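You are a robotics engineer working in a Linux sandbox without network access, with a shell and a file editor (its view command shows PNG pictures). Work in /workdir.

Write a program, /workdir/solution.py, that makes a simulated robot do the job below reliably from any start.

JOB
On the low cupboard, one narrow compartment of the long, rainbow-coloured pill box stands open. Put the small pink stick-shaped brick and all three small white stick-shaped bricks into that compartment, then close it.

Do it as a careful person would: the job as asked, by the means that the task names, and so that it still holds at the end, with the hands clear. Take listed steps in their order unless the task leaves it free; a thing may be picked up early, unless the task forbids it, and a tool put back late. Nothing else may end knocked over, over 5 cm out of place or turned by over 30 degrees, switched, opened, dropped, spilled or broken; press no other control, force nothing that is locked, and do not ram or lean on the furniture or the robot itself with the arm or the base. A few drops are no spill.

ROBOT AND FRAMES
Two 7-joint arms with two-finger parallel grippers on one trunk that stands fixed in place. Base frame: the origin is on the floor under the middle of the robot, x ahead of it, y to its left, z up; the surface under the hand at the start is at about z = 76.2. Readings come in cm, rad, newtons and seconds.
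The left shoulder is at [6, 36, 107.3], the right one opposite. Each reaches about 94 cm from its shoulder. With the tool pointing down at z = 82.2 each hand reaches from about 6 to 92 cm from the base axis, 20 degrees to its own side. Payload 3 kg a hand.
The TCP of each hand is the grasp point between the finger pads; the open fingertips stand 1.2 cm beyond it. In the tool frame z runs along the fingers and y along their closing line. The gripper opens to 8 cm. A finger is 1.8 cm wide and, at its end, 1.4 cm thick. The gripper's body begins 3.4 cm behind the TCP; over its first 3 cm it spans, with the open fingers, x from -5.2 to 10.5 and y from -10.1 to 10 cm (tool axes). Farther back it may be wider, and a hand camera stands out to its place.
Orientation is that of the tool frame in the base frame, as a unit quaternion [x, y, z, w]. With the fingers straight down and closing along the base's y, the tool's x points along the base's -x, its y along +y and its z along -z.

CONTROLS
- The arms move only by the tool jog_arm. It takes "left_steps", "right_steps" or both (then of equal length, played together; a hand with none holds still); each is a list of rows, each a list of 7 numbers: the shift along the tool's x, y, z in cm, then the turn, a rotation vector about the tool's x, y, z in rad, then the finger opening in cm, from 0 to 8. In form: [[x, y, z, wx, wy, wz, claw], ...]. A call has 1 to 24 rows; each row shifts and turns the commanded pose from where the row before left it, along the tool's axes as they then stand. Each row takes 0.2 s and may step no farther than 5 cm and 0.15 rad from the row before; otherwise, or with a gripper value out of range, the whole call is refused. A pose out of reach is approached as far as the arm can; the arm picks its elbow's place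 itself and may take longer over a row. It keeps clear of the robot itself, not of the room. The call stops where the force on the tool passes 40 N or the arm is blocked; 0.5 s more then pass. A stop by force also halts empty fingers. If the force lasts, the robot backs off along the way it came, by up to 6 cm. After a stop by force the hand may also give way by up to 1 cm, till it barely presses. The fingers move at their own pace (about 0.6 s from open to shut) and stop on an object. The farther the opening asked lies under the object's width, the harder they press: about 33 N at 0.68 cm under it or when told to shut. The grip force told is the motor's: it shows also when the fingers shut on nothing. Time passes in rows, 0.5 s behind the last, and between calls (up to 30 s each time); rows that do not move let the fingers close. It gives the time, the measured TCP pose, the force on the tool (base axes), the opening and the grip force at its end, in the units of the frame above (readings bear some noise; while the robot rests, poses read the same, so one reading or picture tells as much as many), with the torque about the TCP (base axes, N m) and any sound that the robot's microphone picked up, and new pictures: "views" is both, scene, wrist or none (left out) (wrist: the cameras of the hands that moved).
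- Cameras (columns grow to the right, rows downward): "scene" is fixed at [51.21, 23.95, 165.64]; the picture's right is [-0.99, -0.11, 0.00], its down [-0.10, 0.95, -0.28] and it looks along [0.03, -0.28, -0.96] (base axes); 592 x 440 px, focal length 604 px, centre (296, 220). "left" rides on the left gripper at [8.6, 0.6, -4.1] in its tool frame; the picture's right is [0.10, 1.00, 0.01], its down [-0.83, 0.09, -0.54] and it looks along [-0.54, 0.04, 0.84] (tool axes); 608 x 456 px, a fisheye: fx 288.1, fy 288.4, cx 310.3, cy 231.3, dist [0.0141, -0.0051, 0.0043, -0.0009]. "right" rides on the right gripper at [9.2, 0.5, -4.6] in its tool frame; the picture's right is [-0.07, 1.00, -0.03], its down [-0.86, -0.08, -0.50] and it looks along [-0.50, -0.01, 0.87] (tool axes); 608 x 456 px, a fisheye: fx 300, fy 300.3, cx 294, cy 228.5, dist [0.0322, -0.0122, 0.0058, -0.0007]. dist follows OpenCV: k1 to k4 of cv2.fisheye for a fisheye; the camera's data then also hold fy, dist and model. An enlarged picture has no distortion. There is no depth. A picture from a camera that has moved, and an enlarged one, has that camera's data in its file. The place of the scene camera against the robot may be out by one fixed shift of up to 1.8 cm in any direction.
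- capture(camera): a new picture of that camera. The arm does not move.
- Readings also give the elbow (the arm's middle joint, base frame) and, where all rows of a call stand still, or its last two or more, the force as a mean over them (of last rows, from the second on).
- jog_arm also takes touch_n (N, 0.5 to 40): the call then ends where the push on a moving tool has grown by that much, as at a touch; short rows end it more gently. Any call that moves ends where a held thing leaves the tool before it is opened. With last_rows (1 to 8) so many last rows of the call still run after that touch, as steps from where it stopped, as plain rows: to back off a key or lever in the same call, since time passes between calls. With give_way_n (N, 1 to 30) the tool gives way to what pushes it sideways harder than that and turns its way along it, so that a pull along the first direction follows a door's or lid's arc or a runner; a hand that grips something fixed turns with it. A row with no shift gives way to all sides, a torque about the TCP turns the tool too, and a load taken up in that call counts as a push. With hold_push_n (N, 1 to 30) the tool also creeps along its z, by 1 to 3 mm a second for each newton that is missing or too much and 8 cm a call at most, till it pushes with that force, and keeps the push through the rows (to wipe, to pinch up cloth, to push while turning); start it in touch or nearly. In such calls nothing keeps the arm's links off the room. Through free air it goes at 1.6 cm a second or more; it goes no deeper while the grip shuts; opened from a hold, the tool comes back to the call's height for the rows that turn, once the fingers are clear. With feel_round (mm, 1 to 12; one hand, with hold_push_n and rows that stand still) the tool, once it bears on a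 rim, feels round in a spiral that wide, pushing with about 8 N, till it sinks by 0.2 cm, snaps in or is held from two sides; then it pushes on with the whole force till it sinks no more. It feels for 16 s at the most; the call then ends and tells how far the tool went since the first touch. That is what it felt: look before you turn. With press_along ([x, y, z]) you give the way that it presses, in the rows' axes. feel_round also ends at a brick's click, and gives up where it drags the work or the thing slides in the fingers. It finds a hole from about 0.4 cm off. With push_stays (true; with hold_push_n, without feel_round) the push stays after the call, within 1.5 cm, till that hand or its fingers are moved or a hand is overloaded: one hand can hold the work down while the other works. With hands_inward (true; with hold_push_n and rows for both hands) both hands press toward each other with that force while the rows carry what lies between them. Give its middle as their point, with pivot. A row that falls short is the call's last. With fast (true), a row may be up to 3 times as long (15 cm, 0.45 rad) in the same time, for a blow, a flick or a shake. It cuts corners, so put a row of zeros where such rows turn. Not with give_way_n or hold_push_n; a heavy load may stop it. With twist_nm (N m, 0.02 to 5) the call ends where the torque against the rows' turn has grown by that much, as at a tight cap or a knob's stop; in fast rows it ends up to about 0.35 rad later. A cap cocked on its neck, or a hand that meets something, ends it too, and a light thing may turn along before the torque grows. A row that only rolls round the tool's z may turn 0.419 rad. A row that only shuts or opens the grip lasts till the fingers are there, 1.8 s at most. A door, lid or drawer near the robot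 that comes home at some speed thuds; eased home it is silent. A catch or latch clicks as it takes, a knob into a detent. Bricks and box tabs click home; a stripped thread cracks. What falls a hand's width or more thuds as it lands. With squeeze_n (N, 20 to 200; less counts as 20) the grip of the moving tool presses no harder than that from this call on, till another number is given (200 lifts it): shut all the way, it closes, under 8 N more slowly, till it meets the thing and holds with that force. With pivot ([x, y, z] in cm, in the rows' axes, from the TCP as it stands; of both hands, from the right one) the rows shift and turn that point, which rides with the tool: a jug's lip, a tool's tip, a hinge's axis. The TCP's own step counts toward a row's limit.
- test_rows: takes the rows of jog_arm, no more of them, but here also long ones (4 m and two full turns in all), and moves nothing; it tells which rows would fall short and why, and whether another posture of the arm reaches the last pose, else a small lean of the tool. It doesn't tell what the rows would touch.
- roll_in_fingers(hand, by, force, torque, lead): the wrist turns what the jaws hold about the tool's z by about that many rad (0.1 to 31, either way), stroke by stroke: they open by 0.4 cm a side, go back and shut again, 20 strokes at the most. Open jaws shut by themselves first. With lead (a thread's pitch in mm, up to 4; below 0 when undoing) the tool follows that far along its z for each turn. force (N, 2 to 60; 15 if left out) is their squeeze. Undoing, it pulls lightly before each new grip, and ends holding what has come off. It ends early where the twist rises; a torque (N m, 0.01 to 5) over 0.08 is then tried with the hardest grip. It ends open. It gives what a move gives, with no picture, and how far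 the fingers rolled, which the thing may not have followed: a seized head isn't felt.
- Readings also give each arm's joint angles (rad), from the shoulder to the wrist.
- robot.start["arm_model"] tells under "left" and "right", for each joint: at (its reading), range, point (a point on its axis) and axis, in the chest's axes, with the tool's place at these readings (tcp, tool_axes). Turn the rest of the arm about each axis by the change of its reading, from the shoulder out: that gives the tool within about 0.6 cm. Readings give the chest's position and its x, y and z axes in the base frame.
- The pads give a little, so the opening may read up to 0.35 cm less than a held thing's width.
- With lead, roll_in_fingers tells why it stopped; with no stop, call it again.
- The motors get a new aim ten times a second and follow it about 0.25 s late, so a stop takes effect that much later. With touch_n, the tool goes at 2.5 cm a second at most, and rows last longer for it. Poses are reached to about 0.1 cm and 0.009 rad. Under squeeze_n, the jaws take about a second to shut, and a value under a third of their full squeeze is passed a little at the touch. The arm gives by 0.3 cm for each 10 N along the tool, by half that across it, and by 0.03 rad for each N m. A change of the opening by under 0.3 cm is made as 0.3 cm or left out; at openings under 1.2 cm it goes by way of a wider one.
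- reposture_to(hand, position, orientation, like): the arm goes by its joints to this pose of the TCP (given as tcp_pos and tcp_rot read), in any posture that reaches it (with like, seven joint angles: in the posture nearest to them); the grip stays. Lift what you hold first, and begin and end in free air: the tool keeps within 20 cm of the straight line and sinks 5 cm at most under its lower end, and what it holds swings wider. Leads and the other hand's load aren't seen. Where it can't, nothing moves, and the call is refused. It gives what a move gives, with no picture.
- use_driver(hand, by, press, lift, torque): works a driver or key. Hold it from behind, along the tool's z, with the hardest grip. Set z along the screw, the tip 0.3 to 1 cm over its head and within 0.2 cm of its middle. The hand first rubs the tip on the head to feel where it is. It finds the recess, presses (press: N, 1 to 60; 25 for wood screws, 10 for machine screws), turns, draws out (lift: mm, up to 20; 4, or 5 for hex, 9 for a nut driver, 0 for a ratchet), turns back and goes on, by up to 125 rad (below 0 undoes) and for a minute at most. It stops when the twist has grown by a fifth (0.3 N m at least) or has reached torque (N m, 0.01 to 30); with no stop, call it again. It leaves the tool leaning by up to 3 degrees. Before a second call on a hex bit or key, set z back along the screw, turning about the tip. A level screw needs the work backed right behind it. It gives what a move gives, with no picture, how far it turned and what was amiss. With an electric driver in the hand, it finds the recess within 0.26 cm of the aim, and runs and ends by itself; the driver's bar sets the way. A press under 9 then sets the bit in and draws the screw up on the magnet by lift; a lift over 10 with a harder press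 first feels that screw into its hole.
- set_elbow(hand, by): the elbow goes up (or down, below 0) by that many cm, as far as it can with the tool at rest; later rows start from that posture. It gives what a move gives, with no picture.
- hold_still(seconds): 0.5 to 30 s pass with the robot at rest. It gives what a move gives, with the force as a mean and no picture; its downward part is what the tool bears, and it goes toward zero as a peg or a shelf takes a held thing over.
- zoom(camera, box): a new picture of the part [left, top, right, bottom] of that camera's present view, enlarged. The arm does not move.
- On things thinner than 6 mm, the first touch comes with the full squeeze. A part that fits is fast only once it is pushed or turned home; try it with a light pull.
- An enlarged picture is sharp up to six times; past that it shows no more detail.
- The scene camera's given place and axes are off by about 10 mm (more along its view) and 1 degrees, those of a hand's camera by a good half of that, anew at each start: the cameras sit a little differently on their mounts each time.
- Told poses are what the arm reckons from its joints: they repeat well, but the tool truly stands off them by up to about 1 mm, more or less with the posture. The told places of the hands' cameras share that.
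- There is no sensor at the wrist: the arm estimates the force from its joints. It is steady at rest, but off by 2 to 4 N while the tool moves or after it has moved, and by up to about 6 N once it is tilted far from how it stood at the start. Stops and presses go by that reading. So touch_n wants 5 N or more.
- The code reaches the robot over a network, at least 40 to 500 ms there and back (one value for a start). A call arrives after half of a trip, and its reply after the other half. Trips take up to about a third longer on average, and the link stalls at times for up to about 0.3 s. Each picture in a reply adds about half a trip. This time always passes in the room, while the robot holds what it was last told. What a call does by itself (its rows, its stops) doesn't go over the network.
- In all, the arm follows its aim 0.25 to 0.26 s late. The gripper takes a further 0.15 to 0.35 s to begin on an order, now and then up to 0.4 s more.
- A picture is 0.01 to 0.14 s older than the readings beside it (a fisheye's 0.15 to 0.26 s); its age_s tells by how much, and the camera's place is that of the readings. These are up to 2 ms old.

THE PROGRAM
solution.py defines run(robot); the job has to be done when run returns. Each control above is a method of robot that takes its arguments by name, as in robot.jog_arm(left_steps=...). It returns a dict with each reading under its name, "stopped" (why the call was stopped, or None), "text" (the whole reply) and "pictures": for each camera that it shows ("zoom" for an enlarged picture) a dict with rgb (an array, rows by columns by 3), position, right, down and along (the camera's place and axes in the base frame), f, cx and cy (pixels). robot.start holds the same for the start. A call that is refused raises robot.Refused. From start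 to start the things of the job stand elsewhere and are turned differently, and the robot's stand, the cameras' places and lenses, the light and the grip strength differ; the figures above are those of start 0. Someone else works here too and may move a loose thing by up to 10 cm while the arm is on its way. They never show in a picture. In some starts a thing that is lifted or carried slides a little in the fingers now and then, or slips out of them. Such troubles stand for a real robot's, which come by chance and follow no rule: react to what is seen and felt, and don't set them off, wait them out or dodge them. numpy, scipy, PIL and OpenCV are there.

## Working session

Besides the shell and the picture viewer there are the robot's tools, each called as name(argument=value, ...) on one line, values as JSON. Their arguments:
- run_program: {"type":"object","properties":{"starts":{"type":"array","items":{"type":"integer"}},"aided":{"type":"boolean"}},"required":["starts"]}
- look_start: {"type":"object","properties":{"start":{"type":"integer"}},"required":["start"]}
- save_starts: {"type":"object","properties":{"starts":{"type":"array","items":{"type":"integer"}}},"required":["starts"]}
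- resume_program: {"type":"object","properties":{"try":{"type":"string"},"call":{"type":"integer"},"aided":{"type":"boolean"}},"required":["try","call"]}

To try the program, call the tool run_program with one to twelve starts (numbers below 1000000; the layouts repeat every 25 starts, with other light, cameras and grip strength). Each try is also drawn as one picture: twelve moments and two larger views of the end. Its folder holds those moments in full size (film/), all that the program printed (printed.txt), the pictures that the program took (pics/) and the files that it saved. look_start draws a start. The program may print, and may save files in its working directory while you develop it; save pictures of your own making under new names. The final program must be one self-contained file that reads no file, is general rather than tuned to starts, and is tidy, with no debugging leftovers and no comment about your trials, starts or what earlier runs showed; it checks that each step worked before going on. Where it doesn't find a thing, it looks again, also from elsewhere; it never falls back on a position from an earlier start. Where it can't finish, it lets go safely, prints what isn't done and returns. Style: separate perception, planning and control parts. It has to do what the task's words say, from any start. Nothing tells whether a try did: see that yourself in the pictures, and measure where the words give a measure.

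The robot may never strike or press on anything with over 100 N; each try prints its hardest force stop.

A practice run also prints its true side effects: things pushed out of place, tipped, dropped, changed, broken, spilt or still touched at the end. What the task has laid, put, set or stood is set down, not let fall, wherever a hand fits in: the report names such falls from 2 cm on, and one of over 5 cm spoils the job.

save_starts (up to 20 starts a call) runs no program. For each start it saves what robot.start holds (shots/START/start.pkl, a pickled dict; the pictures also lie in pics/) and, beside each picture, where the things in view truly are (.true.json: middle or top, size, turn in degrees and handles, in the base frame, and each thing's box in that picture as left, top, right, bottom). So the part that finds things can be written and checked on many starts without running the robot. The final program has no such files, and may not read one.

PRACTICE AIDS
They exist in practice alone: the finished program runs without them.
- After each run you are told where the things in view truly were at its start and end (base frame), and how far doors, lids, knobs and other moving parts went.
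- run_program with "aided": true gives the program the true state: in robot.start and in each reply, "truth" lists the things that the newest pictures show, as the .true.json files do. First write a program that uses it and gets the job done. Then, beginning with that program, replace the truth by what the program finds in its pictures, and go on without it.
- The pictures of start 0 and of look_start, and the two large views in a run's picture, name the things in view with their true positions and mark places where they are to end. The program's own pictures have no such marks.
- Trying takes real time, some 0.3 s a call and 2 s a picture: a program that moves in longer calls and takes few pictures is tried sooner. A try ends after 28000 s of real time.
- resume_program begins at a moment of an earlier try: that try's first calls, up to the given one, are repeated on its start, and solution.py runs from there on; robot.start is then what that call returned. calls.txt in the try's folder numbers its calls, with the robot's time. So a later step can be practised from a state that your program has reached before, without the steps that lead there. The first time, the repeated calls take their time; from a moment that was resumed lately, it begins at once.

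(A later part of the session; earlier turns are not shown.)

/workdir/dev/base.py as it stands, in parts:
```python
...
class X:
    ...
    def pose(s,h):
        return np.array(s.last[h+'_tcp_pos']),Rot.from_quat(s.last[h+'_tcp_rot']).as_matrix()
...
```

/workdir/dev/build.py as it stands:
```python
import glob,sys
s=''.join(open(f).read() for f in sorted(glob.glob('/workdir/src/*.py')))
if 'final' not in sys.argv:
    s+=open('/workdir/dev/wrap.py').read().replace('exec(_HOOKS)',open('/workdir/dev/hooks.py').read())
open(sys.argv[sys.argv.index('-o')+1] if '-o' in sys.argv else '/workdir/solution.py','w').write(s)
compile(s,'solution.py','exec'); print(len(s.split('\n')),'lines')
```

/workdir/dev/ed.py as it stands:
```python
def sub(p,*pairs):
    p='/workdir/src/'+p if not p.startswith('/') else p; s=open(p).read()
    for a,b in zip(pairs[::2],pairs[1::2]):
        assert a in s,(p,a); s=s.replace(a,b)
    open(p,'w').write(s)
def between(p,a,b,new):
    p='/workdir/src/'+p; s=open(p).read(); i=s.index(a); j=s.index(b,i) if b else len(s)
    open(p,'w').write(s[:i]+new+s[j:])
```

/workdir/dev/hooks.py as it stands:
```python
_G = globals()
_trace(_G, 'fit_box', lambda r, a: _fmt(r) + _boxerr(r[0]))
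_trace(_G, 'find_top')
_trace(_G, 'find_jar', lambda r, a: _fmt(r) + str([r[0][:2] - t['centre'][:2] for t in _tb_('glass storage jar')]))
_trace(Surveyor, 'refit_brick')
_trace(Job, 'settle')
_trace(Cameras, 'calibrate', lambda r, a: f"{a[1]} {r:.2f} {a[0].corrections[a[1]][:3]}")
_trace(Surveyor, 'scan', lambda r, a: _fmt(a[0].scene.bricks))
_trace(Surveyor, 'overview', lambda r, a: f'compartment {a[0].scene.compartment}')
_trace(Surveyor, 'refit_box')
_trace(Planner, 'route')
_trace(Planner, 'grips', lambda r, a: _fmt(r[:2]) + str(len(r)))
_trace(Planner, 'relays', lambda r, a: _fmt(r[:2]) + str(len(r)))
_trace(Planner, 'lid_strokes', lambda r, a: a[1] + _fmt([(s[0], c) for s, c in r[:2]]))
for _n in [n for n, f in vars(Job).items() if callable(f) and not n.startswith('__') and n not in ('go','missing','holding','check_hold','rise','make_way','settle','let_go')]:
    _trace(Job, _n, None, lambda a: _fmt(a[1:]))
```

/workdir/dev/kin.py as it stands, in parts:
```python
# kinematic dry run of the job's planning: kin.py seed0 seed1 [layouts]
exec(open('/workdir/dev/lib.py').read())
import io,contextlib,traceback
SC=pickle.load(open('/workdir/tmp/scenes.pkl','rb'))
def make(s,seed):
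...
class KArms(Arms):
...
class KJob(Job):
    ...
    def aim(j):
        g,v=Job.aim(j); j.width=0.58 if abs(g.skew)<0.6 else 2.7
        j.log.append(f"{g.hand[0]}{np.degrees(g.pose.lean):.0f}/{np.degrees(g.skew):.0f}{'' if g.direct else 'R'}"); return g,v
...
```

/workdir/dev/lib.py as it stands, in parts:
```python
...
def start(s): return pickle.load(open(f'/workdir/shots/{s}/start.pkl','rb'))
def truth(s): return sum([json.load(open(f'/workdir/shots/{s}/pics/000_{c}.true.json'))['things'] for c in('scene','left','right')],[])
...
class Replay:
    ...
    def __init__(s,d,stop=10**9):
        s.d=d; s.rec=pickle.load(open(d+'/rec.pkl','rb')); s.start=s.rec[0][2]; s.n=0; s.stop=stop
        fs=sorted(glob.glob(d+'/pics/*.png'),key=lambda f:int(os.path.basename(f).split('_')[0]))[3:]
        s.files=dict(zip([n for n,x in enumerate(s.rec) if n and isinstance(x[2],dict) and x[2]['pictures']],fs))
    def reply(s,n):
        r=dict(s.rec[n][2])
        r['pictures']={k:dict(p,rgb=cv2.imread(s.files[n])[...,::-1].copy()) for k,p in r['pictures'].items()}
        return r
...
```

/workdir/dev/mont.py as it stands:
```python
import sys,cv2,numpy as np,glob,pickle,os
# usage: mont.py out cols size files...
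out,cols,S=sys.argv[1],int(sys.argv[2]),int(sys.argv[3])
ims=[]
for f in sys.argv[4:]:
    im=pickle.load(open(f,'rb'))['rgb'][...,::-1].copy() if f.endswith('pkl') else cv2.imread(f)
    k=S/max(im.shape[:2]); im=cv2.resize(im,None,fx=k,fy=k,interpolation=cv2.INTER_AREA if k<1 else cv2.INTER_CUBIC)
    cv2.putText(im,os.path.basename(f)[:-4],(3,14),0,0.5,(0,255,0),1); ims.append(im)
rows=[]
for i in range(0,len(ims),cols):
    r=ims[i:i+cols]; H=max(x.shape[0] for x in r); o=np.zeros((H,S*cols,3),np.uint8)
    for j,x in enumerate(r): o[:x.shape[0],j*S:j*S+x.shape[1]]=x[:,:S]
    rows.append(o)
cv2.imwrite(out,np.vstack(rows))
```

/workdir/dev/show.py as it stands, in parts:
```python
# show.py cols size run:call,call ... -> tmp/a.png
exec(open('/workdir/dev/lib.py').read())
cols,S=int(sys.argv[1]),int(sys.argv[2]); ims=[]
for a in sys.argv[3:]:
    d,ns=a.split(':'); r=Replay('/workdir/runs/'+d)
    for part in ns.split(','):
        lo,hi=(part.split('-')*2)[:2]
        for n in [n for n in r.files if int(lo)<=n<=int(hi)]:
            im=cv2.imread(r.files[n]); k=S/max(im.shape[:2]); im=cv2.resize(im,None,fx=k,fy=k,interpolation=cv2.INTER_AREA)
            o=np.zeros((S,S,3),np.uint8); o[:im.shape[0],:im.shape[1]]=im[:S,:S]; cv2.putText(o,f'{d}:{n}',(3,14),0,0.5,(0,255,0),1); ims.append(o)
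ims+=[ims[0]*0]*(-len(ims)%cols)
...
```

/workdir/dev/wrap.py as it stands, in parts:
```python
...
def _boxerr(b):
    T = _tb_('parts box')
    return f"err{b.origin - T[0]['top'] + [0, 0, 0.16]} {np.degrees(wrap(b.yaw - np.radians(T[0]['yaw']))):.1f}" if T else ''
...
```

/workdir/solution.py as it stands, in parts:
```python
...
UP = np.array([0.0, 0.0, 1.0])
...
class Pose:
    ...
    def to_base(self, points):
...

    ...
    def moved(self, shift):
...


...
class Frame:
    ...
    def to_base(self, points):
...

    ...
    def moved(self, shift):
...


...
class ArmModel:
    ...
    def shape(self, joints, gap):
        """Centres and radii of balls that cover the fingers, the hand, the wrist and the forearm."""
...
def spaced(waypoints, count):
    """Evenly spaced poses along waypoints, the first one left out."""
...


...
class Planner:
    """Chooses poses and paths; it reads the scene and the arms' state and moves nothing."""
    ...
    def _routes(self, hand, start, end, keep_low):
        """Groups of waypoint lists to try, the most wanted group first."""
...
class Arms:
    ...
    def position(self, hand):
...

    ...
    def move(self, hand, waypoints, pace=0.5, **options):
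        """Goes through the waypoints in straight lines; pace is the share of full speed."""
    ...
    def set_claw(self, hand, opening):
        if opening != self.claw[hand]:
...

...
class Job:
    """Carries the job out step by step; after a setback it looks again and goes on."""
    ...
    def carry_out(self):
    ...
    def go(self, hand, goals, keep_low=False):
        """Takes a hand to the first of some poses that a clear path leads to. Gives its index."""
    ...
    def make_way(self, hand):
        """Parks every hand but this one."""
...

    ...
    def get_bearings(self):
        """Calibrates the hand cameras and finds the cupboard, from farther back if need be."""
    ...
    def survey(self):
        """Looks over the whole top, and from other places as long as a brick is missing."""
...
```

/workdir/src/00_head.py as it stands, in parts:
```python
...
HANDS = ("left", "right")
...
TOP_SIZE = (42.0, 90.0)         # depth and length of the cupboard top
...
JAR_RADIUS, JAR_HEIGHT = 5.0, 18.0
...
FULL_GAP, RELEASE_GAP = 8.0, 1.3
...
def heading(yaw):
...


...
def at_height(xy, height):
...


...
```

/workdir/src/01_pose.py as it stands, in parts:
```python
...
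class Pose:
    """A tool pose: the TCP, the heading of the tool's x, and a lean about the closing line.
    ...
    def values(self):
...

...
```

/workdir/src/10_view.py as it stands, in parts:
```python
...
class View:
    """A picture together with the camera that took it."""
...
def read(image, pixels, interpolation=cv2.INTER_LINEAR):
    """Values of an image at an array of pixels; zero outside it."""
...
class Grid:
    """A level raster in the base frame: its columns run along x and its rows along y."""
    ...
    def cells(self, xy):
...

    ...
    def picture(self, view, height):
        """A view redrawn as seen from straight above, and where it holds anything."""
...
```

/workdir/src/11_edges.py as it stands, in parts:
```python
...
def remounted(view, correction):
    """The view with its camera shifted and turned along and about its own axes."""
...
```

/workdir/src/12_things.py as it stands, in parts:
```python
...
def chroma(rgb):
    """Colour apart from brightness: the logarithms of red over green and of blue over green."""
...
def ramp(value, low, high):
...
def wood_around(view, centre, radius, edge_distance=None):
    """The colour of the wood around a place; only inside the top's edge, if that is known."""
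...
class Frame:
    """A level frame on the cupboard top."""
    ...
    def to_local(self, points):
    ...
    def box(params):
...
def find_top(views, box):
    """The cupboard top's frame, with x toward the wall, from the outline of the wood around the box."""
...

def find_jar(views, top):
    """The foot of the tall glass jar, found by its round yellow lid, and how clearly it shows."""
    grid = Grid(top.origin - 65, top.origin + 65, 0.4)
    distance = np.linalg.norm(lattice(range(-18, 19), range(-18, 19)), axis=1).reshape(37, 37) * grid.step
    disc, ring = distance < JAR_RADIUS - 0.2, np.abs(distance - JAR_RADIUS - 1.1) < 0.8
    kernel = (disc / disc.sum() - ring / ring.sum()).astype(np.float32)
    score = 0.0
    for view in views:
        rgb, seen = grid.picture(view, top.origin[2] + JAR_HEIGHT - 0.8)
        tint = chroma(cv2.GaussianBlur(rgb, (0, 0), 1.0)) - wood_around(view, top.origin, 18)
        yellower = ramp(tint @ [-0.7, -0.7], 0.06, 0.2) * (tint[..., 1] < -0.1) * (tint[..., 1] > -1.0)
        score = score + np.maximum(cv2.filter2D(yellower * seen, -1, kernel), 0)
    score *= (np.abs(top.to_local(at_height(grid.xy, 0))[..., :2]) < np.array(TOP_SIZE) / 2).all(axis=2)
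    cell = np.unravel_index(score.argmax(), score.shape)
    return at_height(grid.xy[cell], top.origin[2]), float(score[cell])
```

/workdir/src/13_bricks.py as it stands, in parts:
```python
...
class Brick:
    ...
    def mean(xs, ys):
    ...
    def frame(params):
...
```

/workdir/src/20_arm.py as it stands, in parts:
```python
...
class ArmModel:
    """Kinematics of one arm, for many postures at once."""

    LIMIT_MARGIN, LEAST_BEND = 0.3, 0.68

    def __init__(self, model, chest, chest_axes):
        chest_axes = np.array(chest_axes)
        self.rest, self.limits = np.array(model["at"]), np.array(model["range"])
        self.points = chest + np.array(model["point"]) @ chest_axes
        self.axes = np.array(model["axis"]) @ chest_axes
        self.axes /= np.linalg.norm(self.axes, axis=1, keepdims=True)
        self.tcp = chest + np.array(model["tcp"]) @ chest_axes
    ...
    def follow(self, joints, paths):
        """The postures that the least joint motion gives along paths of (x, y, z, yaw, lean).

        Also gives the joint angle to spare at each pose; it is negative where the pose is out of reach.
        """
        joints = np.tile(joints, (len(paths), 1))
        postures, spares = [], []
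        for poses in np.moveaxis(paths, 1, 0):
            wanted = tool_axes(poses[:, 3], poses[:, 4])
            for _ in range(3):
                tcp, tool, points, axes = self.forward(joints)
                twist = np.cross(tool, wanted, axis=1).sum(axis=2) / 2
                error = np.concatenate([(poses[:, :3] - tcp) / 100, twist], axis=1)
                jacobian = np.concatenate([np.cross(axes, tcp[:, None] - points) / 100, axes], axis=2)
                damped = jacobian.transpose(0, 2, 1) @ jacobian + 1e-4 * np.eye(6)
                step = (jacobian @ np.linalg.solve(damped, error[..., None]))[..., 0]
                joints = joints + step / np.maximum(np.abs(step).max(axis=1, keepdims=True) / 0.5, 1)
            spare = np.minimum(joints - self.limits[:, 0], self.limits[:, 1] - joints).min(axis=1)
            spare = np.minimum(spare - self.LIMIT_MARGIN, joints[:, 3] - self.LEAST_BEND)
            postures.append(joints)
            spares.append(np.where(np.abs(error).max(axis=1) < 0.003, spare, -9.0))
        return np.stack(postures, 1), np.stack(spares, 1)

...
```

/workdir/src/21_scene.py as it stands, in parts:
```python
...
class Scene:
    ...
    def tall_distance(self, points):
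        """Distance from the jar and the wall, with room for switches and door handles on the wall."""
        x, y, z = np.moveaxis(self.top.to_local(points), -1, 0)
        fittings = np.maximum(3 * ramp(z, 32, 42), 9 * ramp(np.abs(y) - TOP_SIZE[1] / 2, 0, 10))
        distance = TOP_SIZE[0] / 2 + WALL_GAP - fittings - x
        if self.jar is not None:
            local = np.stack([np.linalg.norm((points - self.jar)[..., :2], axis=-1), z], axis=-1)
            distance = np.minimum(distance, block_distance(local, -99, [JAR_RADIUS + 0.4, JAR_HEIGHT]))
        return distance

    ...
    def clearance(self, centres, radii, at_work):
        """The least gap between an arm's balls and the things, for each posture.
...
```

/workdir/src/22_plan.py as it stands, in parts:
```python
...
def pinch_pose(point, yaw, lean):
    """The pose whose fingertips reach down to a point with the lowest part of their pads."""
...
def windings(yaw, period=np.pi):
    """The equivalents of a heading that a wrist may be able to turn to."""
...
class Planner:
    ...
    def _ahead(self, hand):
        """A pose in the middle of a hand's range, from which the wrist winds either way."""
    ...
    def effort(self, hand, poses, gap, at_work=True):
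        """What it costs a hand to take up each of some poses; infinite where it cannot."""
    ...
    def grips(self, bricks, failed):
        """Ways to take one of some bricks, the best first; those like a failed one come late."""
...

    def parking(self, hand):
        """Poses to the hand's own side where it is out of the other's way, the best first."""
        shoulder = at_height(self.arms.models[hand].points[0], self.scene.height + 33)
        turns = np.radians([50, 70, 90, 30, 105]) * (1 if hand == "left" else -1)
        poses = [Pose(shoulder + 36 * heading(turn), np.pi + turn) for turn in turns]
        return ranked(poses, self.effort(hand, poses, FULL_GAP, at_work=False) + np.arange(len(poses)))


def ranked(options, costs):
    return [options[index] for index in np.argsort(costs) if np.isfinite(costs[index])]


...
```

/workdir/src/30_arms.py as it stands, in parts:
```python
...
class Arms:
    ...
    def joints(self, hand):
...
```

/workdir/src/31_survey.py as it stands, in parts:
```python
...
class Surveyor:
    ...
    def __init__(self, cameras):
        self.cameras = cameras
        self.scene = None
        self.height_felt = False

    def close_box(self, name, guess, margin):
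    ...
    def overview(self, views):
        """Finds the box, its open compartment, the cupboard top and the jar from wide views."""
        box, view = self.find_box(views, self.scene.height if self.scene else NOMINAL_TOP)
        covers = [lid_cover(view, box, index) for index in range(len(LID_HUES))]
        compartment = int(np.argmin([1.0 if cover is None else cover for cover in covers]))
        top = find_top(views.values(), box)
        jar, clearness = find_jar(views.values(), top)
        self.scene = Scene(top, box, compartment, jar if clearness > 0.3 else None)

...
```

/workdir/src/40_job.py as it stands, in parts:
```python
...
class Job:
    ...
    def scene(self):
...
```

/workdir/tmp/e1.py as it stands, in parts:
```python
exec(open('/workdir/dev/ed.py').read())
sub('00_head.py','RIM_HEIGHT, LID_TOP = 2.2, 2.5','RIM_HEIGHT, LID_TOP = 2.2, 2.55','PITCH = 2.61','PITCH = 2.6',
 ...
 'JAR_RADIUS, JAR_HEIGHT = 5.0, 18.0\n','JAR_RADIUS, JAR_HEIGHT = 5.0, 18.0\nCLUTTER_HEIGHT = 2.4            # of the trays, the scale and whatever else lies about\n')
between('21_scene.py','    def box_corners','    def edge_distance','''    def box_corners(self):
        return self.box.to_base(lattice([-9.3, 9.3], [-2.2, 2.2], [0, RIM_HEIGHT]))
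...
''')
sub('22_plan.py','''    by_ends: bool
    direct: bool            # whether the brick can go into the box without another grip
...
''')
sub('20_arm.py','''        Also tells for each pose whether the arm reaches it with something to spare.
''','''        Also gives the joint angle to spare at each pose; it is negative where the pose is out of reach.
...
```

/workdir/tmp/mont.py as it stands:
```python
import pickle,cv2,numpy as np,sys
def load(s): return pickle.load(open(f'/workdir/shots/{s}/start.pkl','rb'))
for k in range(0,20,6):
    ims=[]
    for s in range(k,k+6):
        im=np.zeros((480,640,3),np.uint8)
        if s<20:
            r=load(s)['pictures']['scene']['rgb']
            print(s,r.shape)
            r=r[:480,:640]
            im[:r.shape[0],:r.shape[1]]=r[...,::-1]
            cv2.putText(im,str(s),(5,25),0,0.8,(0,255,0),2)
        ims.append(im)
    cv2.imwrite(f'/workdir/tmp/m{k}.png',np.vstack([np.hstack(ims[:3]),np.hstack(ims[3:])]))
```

View /workdir/tmp/a.png

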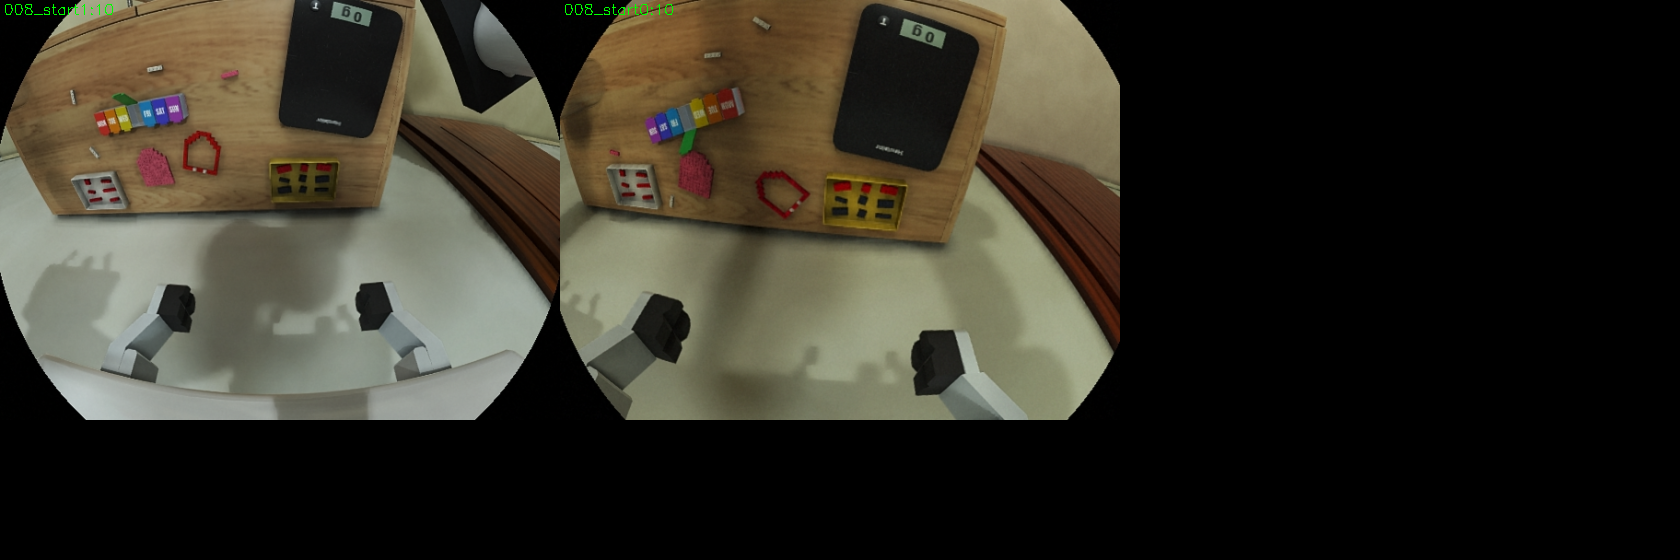

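```bash
cd /workdir && for s in 0 1 5 8 9 11 13 14 17 19; do echo -n "$s: "; grep -m2 find_jar runs/008_start$s/log.txt | sed 's/.*find_jar//; s/array//; s/(0..s)//' | tr '\n' ' '; grep -m2 find_top runs/008_start$s/log.txt | sed 's/.*find_top//; s/s1.000.*//' | tr '\n' ' '; echo; done; python dev/show.py 4 450 008_start1:10-11 008_start14:10-11 && python dev/mont.py tmp/b.png 4 450 shots/1/pics/000_scene.png shots/4/pics/000_scene.png shots/4/pics/000_right.png shots/6/pics/000_scene.png && python -c "
import cv2,numpy as np;cv2.imwrite('/workdir/tmp/a.png',np.vstack([cv2.imread('/workdir/tmp/a.png')[:340],cv2.imread('/workdir/tmp/b.png')]))"
```

```text
0:  [[ 52.04 -16.74  75.95], 1.10][([0.54, 0.16])]   [[ 51.59 -17.33  75.96], 0.93][([ 0.09, -0.43])]   F([57.84 11.86 75.95] 5.0   F([58.19 12.07 75.96] 6.0  
1:  [[ 86.63 -21.75  75.22], 2.12][]   [[61.07 11.71 75.28], 1.00][([-25.93,  34.31])]   F([69.63 10.85 75.22] 51.0   F([69.67 10.71 75.28] 52.0  
5:  [[ 91.47 -29.66  74.88], 1.38][]   [[ 90.36 -28.74  74.72], 0.91][([ 0.16, -0.14])]   F([70.87 -2.26 74.88] 43.0   F([71.36 -1.74 74.72] 43.0  
8:  [[ 49.75 -38.59  76.09], 1.38][([-0.45, -0.69])]   [[ 50.33 -38.38  75.9 ], 0.97][([ 0.13, -0.48])]   F([55.15  0.81 76.09] 3.0   F([55.73  0.62 75.9 ] 3.0  
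9:  [[ 54.63 -22.86  75.34], 1.46][([1.03, 0.94])]   [[ 53.67 -23.96  75.47], 0.99][([ 0.07, -0.16])]   F([59.63  8.54 75.34] 3.0   F([59.47  8.24 75.47] 2.0  
11:  [[ 85.23 -30.2   76.55], 1.80][]   [[ 84.72 -29.48  76.48], 0.92][([0.52, 0.12])]   F([72.63 -7.2  76.55] 38.0   F([70.52 -3.68 76.48] 38.0  
13:  [[ 49.31 -70.83  76.75], 1.56][]   [[ 49.83 -71.59  76.77], 0.97][([0.13, 0.11])]   F([ 52.31 -37.03  76.75] 2.0   F([ 52.43 -36.99  76.77] 1.0  
14:  [[ 78.11 -27.59  75.13], 1.04][]   [[ 78.26 -27.6   75.18], 0.95][([ 0.26, -0.2 ])]   F([65.91  3.81 75.13] 46.0   F([66.06  4.2  75.18] 46.0  
17:  [[ 42.76 -72.36  75.22], 0.85][([-0.04,  0.04])]   [[ 43.23 -71.92  75.25], 1.11][([0.43, 0.48])]   F([ 47.76 -37.36  75.22] -2.0   F([ 47.83 -37.32  75.25] -2.0  
19:  [[ 79.98 -34.02  74.92], 0.74][]   [[ 80.45 -34.96  74.89], 0.72][([ 0.15, -0.36])]   F([66.18  0.98 74.92] 38.0   F([66.65  0.84 74.89] 38.0  
```

View /workdir/tmp/a.png

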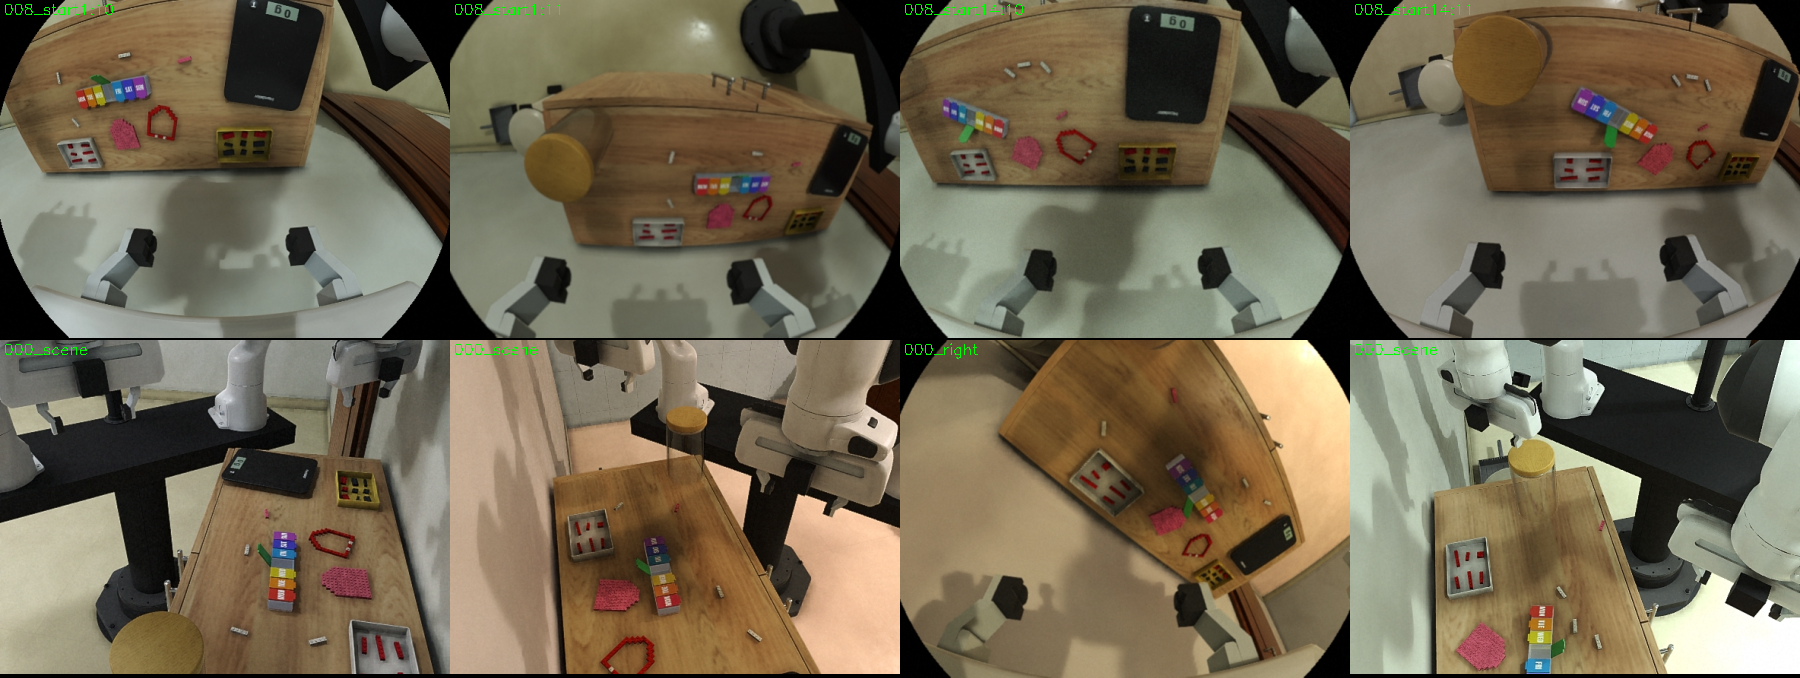

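```bash
cd /workdir && ls runs | tail -3 && cat > tmp/e2.py <<'EOF'
exec(open('/workdir/dev/ed.py').read())
between('12_things.py','def find_jar',None,'''def find_jar(views, top):
    """The foot of the tall glass jar, found by its round yellow lid, and how clearly it shows."""
    grid = Grid(top.origin - 60, top.origin + 60, 0.4)
    on_top = (np.abs(top.to_local(at_height(grid.xy, 0))[..., :2]) < np.array(TOP_SIZE) / 2).all(axis=2)
    places = grid.xy[on_top]
    circle = np.array([heading(angle)[:2] for angle in np.radians(np.arange(0, 360, 15))])
    score = 0.0
    for view in views:
        rgb, seen = grid.picture(view, top.origin[2] + JAR_HEIGHT - 0.8)
        tint = chroma(cv2.GaussianBlur(rgb, (0, 0), 0.8)) - wood_around(view, top.origin, 18)
        yellowness = np.where(seen, tint @ [-0.5, -0.87], np.nan).astype(np.float32)
        core, inner, outer = (read(yellowness, grid.cells(places[:, None] + radius * circle), cv2.INTER_NEAREST)
                              for radius in (JAR_RADIUS / 2, JAR_RADIUS - 0.6, JAR_RADIUS + 1.0))
        even = ramp(np.abs(inner - core), 0.2, 0.1) * ramp(core, 0.04, 0.15) * ramp(core, 1.2, 0.9)
        score = score + np.nan_to_num(even * ramp(inner - outer, 0.05, 0.2)).mean(axis=1) ** 2
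    return at_height(places[score.argmax()], top.origin[2]), float(score.max())


''')
between('22_plan.py','    def parking','def ranked','''    def parking(self, hand):
        """Poses near the hand's own shoulder where it is out of the other's way, the best first."""
        shoulder, side = self.arms.models[hand].points[0], 1 if hand == "left" else -1
        poses = [Pose(at_height(shoulder, self.scene.height + rise) + reach * heading(turn), np.pi + turn)
                 for reach, rise in ((39, 33), (28, 45)) for turn in side * np.radians([50, 30, 10])]
        distances = np.array([np.linalg.norm((pose.position - self.scene.box.origin)[:2]) for pose in poses])
        return ranked(poses, self.effort(hand, poses, FULL_GAP, at_work=False) - 0.1 * np.minimum(distances, 55))


''')
sub('21_scene.py','''        fittings = np.maximum(3 * ramp(z, 32, 42), 9 * ramp(np.abs(y) - TOP_SIZE[1] / 2, 0, 10))
''','''        fittings = np.maximum(2 * ramp(z, 32, 42), 9 * ramp(np.abs(y) - TOP_SIZE[1] / 2, -5, 20))
''')
sub('20_arm.py','''self.limits[:, 1] - joints).min(axis=1)
            spare = np.minimum(spare - self.LIMIT_MARGIN, joints''','''self.limits[:, 1] - joints) - self.LIMIT_MARGINS
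            spare = np.minimum(spare.min(axis=1), joints''','LIMIT_MARGIN, LEAST_BEND = 0.3, 0.68','LIMIT_MARGINS, LEAST_BEND = np.array([0.3, 0.3, 0.3, 0.2, 0.3, 0.3, 0.3]), 0.68')
sub('31_survey.py','''        top = find_top(views.values(), box)
        jar, clearness = find_jar(views.values(), top)
''','''        self.first_views = self.first_views or list(views.values())
        top = find_top({*views.values(), *self.first_views}, box)
        jar, clearness = find_jar(views.values(), top)
        if clearness < 0.5:
            jar, clearness = find_jar({*views.values(), *self.first_views}, top)
''','''        self.height_felt = False
''','''        self.first_views = None
        self.height_felt = False
''','clearness > 0.3','clearness > 0.15')
EOF
python tmp/e2.py && cat > dev/t7.py <<'EOF'
exec(open('/workdir/dev/lib.py').read())
SC=pickle.load(open('/workdir/tmp/scenes.pkl','rb')); cal=pickle.load(open('/workdir/tmp/cal.pkl','rb'))
for s in range(20):
    st=start(s); V=[View(st['pictures']['scene'])]+[remounted(View(st['pictures'][h]),cal[s,h]) for h in HANDS]
    T=truth(s); b=[t for t in T if t['name']=='parts box'][0]; box=Frame(np.array(b['top'])-[0,0,.16],np.radians(b['yaw'])); top=find_top(V,box)
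    d=glob.glob(f'/workdir/runs/00[78]_start{s}'); W=[]
    if d:
        r=Replay(d[0]); ns=[n for n,x in enumerate(r.rec) if x[0]=='capture'][:2]
        W=[remounted(View(r.reply(n)['pictures'][h]),cal[s,h]) for n,h in zip(ns,HANDS)]; T=T+sum([x[2].get('truth') or [] for x in r.rec[:20]],[])
    J=[t['centre'][:2] for t in T if t['name'] in('lid','glass storage jar')] or [[0,0]]
    print(s,*[f"{(f[0][:2]-J[0]).round(1)} {f[1]:.2f} |" for f in [find_jar(v,top) for v in (V,W,W[:1]) if v]])
EOF
python dev/t7.py; python dev/kin.py 0 1 | cut -c1-200
```

```text
008_start5
008_start8
008_start9
0 [ 0.2 -0.2] 0.95 | [ 0.2 -0.2] 0.98 | [ 5.8 54.2] 0.09 |
1 [ 0.1 -0. ] 1.16 | [-0.3 -0. ] 1.00 | [-36.7  51.2] 0.14 |
2 [ 0.4 -0.2] 0.99 | [0.  0.2] 1.00 | [10.4 61.8] 0.13 |
3 [ 0.3 -0. ] 0.99 |
4 [0.4 2.6] 0.90 |
5 [ 0.5 -0.3] 0.87 | [0.1 0.1] 0.94 | [-34.7  45.7] 0.12 |
6 [0.5 0.6] 1.02 |
7 [ 0.  -1.8] 0.80 | [0.4 0.2] 0.98 | [-38.   46.2] 0.09 |
8 [ 0.1 -0.2] 1.02 | [ 0.1 -0.2] 1.00 | [ 5.3 63.4] 0.12 |
9 [1.1 1.5] 0.93 | [-0.1 -0.1] 1.00 | [ 6.3 57.9] 0.17 |
10 [ 51.1 -24.5] 0.58 |
11 [ 0.7 -2.4] 1.04 | [ 0.3 -0. ] 1.00 | [-24.5  46.4] 0.12 |
12 [ 0.3 -0.2] 1.01 |
13 [ 0.  -0.4] 0.90 | [ 0. -0.] 1.00 | [ 4.  60.4] 0.15 |
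14 [ 0.1 -0.3] 0.53 | [0.5 0.1] 0.98 | [-25.9  51.3] 0.10 |
15 [ 91.9 -25.3] 0.58 |
16 [ 91.1 -24.4] 0.58 |
17 [ 0.1 -0.2] 0.48 | [ 0.5 -0.2] 1.00 | [ 7.7 60.2] 0.12 |
18 [-0.2 -0.2] 0.91 |
19 [-0.2 -0.3] 0.54 | [ 0.2 -0.3] 0.93 | [-28.6  56.5] 0.11 |
0 0 OK  r0/0 r0/0 l0/0 l-16/-10 cl0.4 hi4 ed4 6s  
0 1 BAD r0/0R cl2.0 hi4 ed9 4s 6  there is no clear path for the right hand.  pose in poses], keep_low=True)]                  ~~~~~~~^^^^^^^^^^^^^^^^^^^^^^^^^^^^^^^^^^^^^^^^^^^^^^^^^^^^^^^^^^^^^^^^^^
0 2 OK  l0/0 l0/0 l0/10 r8/10 cl0.4 hi4 ed3 5s  
0 5 OK  r0/0 r0/0 r0/0 r0/0 cl0.4 hi4 ed2 3s  
0 7 OK  r0/0 r0/10 r8/0 r0/-30 cl0.4 hi4 ed9 4s  
0 8 OK  l0/0 l0/0 l0/0 l-16/10 cl0.4 hi4 ed4 3s  
0 9 OK  l0/0 l0/0 l0/30 r32/-30 cl0.4 hi4 ed3 8s  
0 11 OK  r0/0 r0/0 r0/0 r-16/-20 cl0.4 hi4 ed6 3s  
0 13 OK  r0/10 r0/0 r8/0 r8/0 cl0.4 hi4 ed7 6s  
0 14 OK  r0/0 r0/0 r0/0 r0/0 cl0.4 hi4 ed9 3s  
0 17 OK  r0/0 r8/0 r8/-10 r40/-10R r0/0 cl0.3 hi4 ed9 11s  
0 19 OK  r0/0 r0/0 r0/0 r0/0 cl0.4 hi4 ed5 3s  
```

```bash
cd /workdir && sed -i 's/clearness > 0.15/clearness > 0.3/' src/31_survey.py && python - <<'EOF'
import pickle,numpy as np
S=pickle.load(open('/workdir/tmp/scenes.pkl','rb')); S[1]['jar']=np.array([87.0,-22.6,75.28]); pickle.dump(S,open('/workdir/tmp/scenes.pkl','wb'))
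EOF
export OMP_NUM_THREADS=1 OPENBLAS_NUM_THREADS=1; python dev/kin.py 0 1 1 | cut -c1-200; (python dev/kin.py 1 4 > tmp/k1.txt & python dev/kin.py 4 7 > tmp/k2.txt; wait); cat tmp/k1.txt tmp/k2.txt | awk '{print $3}' | sort | uniq -c; cat tmp/k1.txt tmp/k2.txt | grep -vE 'OK .* hi4 ed[0-9] [0-9]+s  $' | cut -c1-220
```

```text
0 1 BAD l0/0 l0/0 r0/0 cl1.5 hi4 ed9 8s 7  no hand can get at a brick. 
      7 BAD
     65 OK
1 0 BAD l0/0 l0/0 r0/-30 cl0.5 hi4 ed8 10s 7  no hand can get at a brick. 
1 1 BAD l0/0 l0/0 r-16/-30 cl1.5 hi4 ed9 8s 7  no hand can get at a brick. 
2 1 OK  l0/0 l8/10 r24/90R r0/0 l40/-30 cl0.4 hi9 ed6 10s  
2 8 BAD l0/0 l0/0 l0/0 cl1.5 hi4 ed9 7s 7  no hand can get at a brick. 
2 17 OK  r0/10 r-16/0 r0/20 r0/-10 cl0.4 hi9 ed9 5s  
3 17 BAD r0/0 r0/0 cl1.5 hi9 ed9 30s 13  the right hand stopped short: out of reach.  there is no clear path for the right hand. ir/src/40_job.py", line 65, in make_way     self.go(other, self.planner.parking(other))    
4 7 OK  r0/0 r-8/0 l0/0 l8/20 cl0.4 hi4 ed8 8s 8  the right hand stopped short: out of reach. dir/src/40_job.py", line 65, in make_way     self.go(other, self.planner.parking(other))     ~~~~~~~^^^^^^^^^^^^^^^^^^^^^^^^^^
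4 13 OK  r0/0 r0/0 r0/0 r-8/-30 cl0.5 hi4 ed6 6s 1  the right hand stopped short: out of reach. 
5 0 OK  l0/0 l8/0 l48/-10 l0/90R l0/0 cl0.4 hi21 ed3 11s  
5 1 BAD l0/0 l0/0 r24/80R r0/0 cl1.5 hi4 ed5 10s 7  no hand can get at a brick. 
5 17 BAD r0/0 r0/0 r-16/20 cl1.0 hi4 ed9 5s 6  there is no clear path for the right hand.  pose in poses], keep_low=True)]                  ~~~~~~~^^^^^^^^^^^^^^^^^^^^^^^^^^^^^^^^^^^^^^^^^^^^^^^^^^^^^^^^^^^^^^^^^^^^^^^^^
6 0 BAD r0/0 r0/0 l0/0 cl1.5 hi4 ed7 8s 7  no hand can get at a brick. 
6 2 OK  l0/0 l0/0 l-16/0 r0/80R r0/0 cl0.4 hi4 ed4 7s 1  the left hand stopped short: out of reach. 
6 9 OK  l0/0 l0/0 l0/90R l0/0 r-16/-30 cl0.4 hi21 ed4 7s  
6 17 OK  r0/0 r32/0 r32/-30 l-8/0R r0/0 cl0.4 hi4 ed3 23s 2  the right hand stopped short: out of reach. 
```

```bash
cd /workdir && cat > dev/t8.py <<'EOF'
import sys; A=sys.argv[1:]; sys.argv=sys.argv[:1]
exec(open('/workdir/dev/kin.py').read())
for a in A:
    seed,s=map(int,a.split(',')); j=KJob(s,seed); P=j.planner
    for b in j.scene.bricks:
        if P.grips([b],[]): continue
        print('==',seed,s,b.frame.origin,'local',j.scene.top.to_local(b.frame.origin)[:2],'jar',np.linalg.norm(b.frame.origin-j.scene.jar).round(1),'box',j.scene.box.to_local(b.frame.origin)[:2])
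        for hand in HANDS:
            out=[]
            for lean in np.radians([-32,-24,-16,-8,0,16,32,40,48,56]):
                goals=np.array([pinch_pose(b.frame.origin,y,lean).values for y in windings(0,np.pi/18)]); st=j.arms.aim[hand].values; ah=P._ahead(hand); sh=np.linspace(0,1,7)[1:,None]
                paths=np.array([[*(st+(ah-st)*sh),*(ah+(g-ah)*sh),g,g] for g in goals]); q,sp=j.arms.models[hand].follow(j.arms.joints(hand),paths); sp=sp[:,-1]
                cl=P.clearance(hand,q[:,-1],2,True); i=np.argmax(np.minimum(sp*5,cl-0.6))
                if sp[i]>-1: out.append(f"{np.degrees(lean):.0f}:y{np.degrees(goals[i,3]):.0f} sp{sp[i]:.2f} q4={q[i,-1,3]:.2f} cl{cl[i]:.1f}")
            print(hand,' | '.join(out))
EOF
python dev/t8.py 0,1 1,0 1,1 2,8 6,0
```

```text
== 1 0 [75.6  12.8  75.96] local [17.39 -1.1 ] jar 38.5 box [ 3.29 17.87]
left -32:y160 sp0.22 q4=1.73 cl-1.1 | -24:y170 sp0.46 q4=1.68 cl0.1 | -16:y170 sp0.53 q4=1.60 cl0.1 | -8:y190 sp0.49 q4=1.47 cl-0.7 | 0:y190 sp0.44 q4=1.34 cl-1.5 | 16:y320 sp-0.73 q4=1.59 cl-3.7 | 32:y50 sp0.47 q4=1.43 cl-2.0 | 40:y-30 sp0.07 q4=1.41 cl-1.3 | 48:y330 sp0.16 q4=1.50 cl0.0 | 56:y330 sp-0.16 q4=1.55 cl-0.3
right -32:y160 sp-0.21 q4=0.47 cl-1.1 | -24:y170 sp-0.22 q4=0.46 cl0.1 | -16:y200 sp-0.17 q4=0.51 cl-0.5 | 16:y410 sp-0.16 q4=0.52 cl-3.7 | 32:y410 sp0.04 q4=1.00 cl-2.0 | 40:y400 sp0.09 q4=1.06 cl-1.3 | 48:y340 sp0.04 q4=0.73 cl-0.4 | 56:y340 sp0.04 q4=0.76 cl-0.6
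== 1 1 [91.19  1.91 75.28] local [  6.31 -22.38] jar 24.9 box [-19.87  -8.52]
left 
right 
== 2 8 [72.67 -1.67 75.9 ] local [16.79 -3.17] jar 43.0 box [-23.95 -16.65]
left -32:y220 sp0.01 q4=1.26 cl-1.1 | -24:y210 sp0.31 q4=1.33 cl0.4 | -16:y210 sp0.39 q4=1.27 cl-0.1 | -8:y180 sp0.39 q4=1.27 cl-0.1 | 0:y180 sp0.31 q4=1.10 cl-0.9 | 16:y50 sp0.32 q4=1.13 cl-3.0 | 32:y-40 sp0.34 q4=1.51 cl-1.5 | 40:y40 sp0.36 q4=1.24 cl-0.6 | 48:y40 sp0.34 q4=1.23 cl0.6 | 56:y30 sp0.38 q4=1.35 cl0.2
right -32:y210 sp0.26 q4=1.66 cl-1.1 | -24:y210 sp0.48 q4=1.60 cl0.4 | -16:y210 sp0.48 q4=1.52 cl-0.1 | -8:y180 sp0.44 q4=1.37 cl-0.1 | 0:y180 sp0.38 q4=1.22 cl-0.9 | 16:y410 sp0.15 q4=1.46 cl-3.0 | 32:y320 sp0.42 q4=1.35 cl-1.5 | 40:y400 sp-0.15 q4=1.24 cl-0.6 | 48:y390 sp-0.10 q4=1.35 cl0.3 | 56:y40 sp-0.08 q4=1.47 cl0.2
== 6 0 [75.64  7.17 75.96] local [16.84 -6.7 ] jar 34.3 box [ 8.59 15.98]
left -32:y200 sp0.26 q4=1.52 cl-1.1 | -24:y200 sp0.48 q4=1.48 cl0.4 | -16:y200 sp0.46 q4=1.42 cl0.6 | -8:y190 sp0.43 q4=1.34 cl-0.2 | 0:y190 sp0.36 q4=1.19 cl-1.0 | 16:y-40 sp0.27 q4=1.45 cl-3.2 | 32:y50 sp0.39 q4=1.28 cl-1.5 | 40:y-30 sp0.12 q4=1.48 cl-0.7 | 48:y30 sp0.46 q4=1.47 cl0.3 | 56:y30 sp0.45 q4=1.47 cl0.2
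right -32:y190 sp0.31 q4=1.25 cl-1.1 | -24:y200 sp0.29 q4=1.18 cl0.4 | -16:y200 sp0.24 q4=1.03 cl0.6 | -8:y190 sp0.04 q4=0.72 cl-0.2 | 16:y410 sp0.09 q4=0.99 cl-3.3 | 32:y410 sp0.13 q4=1.22 cl-1.5 | 40:y330 sp0.18 q4=0.93 cl-0.7 | 48:y30 sp0.06 q4=1.10 cl0.3 | 56:y390 sp-0.08 q4=1.01 cl0.2
```

```bash
cd /workdir && cat > dev/t9.py <<'EOF'
import sys; A=sys.argv[1:]; sys.argv=sys.argv[:1]
exec(open('/workdir/dev/kin.py').read())
lid_cover=lambda *a:1
play=KArms._play
def p2(s,hand,poses,**o):
    q0=s.joints(hand); q,spare=s.models[hand].follow(q0,np.array([[p.values for p in poses]])); a=s.aim[hand].values
    ok=play(s,hand,poses,**o)
    if not ok:
        i=spare[0].argmin(); print('SHORT',[f.name for f in traceback.extract_stack()[-5:-1]],hand,a,'->',poses[-1].values,'row',i,len(poses),spare[0][max(i-1,0):i+2],q0,q[0,i]); raise Done
    return ok
KArms._play=p2
route=Planner.route; n=[0]
def r2(P,hand,goal,gap,keep_low=False):
    w=route(P,hand,goal,gap,keep_low)
    if not w:
        n[0]+=1; s=P.arms.aim[hand].values; way=list(P._routes(hand,s,goal.values,keep_low))[-1][0]
        q,sp=P.arms.models[hand].follow(P.arms.joints(hand),np.array([[s,*spaced(way,60)]])); cl=P.clearance(hand,q[0],gap,with_other=True); i=sp[0].argmin()
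        if n[0]<3: print('NOROUTE',hand,s,goal.values,'spare',sp[0,0].round(2),i,sp[0,i].round(2),q[0,i],'cl',cl.argmin(),cl.min().round(1))
    return w
Planner.route=r2; KJob.MOST_ROUNDS=2
for a in A:
    seed,s=map(int,a.split(',')); j=KJob(s,seed); print('==',a); n[0]=0
    try: j.carry_out()
    except (Done,Setback): pass
EOF
OMP_NUM_THREADS=1 python dev/t9.py 0,1 3,17 4,7 4,13 5,17 6,2 6,17 | cut -c1-300
python dev/build.py && cat >> solution.py <<'EOF'
def _run(robot):
    j=Job(robot); j.get_bearings(); j.survey(); A=j.arms; h='left'; j.make_way(h); A.set_claw(h,1.6); top=j.scene.top
    def report(tag):
        c,r=A.models[h].shape(A.joints(h)[None],1.6); l=top.to_local(c); w=21.5-l[0,:,0]-r; t=l[0,:,2]-r-(76.34-j.scene.height)
        print(tag,'tcp',top.to_local(A.position(h)),'wall',w.min().round(2),w.argmin(),'table',t[8:].min().round(2),t[8:].argmin()+8,bool(A.readings['stopped']))
    print(top,j.cameras.mounts[h][0],j.cameras.corrections[h])
    for yaw,lean in ((180,0),(180,-16),(180,-24),(270,0),(0,0),(0,48)):
        p=Pose(top.to_base([5,3,9]),top.yaw+np.radians(yaw),np.radians(lean))
        try: j.go(h,[p])
        except Setback: print('no way',yaw,lean); continue
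        c,r=A.models[h].shape(A.joints(h)[None],1.6); free=(21.5-top.to_local(c)[0,:,0]-r).min()
        try: A.move(h,[p.moved(heading(top.yaw)*(free+4))],pace=0.08,touch_n=7)
        except Setback: pass
        report((yaw,lean)); A.move(h,[p])
    p=Pose(top.to_base([0,6,8]),top.yaw+np.pi,np.radians(-42)); A.move(h,[Pose(top.to_base([0,6,16]),top.yaw),Pose(top.to_base([0,6,16]),p.yaw),p])
    try: A.move(h,[p.moved(-UP*7)],pace=0.06,touch_n=7)
    except Setback: pass
    report('down'); A.move(h,[p])
EOF
```

```text
== 0,1
Looking again, because no hand can get at a brick.
Looking again, because no hand can get at a brick.
== 3,17
SHORT ['aim', 'aim', 'hover', 'move'] right [ 49.18 -36.3   80.18   5.9    0.  ] -> [ 40.23 -48.55  80.18   4.15   0.  ] row 20 22 [ 0.   -9.   -0.02] [-2.47 -0.33  2.57  2.58  0.57  0.33 -3.17] [-2.39 -0.11  2.12  2.82  0.35  0.28 -1.6 ]
== 4,7
SHORT ['shut_lid', 'make_way', 'go', 'move'] right [ 72.93 -17.93 111.37   3.94   0.  ] -> [ 33.56 -40.87 120.37   2.97   0.  ] row 5 17 [ 0.93 -9.    0.82] [-2.2  -0.66  2.15  1.3   0.55  1.46 -0.82] [-1.13 -0.22  1.23  1.95  0.22  1.28 -0.44]
== 4,13
SHORT ['aim', 'aim', 'hover', 'move'] right [ 46.38 -50.29  81.7    3.1    0.  ] -> [ 44.62 -31.98  81.7    1.23   0.  ] row 22 24 [ 0.09 -9.    0.12] [-1.02  0.26  0.59  2.61 -0.45  0.34  0.02] [-1.78 -0.14  1.96  2.75  0.38  0.36  1.74]
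== 5,17
NOROUTE right [ 49.18 -36.3   80.18   5.9    0.  ] [ 35.37 -42.01  80.18   5.9    0.  ] spare -0.01 60 -9.0 [-1.53  0.19  1.06  2.93 -0.96  0.2  -2.28] cl 0 2.1
Looking again, because there is no clear path for the right hand.
== 6,2
SHORT ['hover', 'make_way', 'go', 'move'] left [ 56.4   10.87 108.89   1.22  -0.18] -> [ 41.68  51.46 108.89   3.48  -0.01] row 6 24 [ 0.8  -9.    0.71] [-1.    0.21  1.48  2.   -0.03  1.1  -1.43] [-1.1  -0.21  1.36  2.08  0.37  1.06 -1.17]
== 6,17
NOROUTE right [ 48.77 -37.31  80.18   5.9    0.  ] [ 33.85 -39.37  80.29   3.96  -0.14] spare 0.23 55 -0.26 [-0.5  -0.49  0.54  3.1   0.78  0.5  -1.52] cl 0 2.1
NOROUTE right [ 48.77 -37.31  80.18   5.9    0.  ] [ 33.84 -39.36  80.29   4.31  -0.14] spare 0.23 55 -0.24 [-0.47 -0.47  0.46  3.08  0.68  0.55 -1.82] cl 0 2.1
SHORT ['aim', 'aim', 'hover', 'move'] right [ 44.9  -22.23  90.39   2.62   0.  ] -> [ 44.9  -22.23  80.18   2.62   0.  ] row 1 4 [ 0.15 -9.    0.19] [-0.73 -0.19  1.12  2.67  0.32  0.58  0.63] [-0.86  0.17  1.13  2.68 -0.37  0.42  1.13]
1685 lines
```

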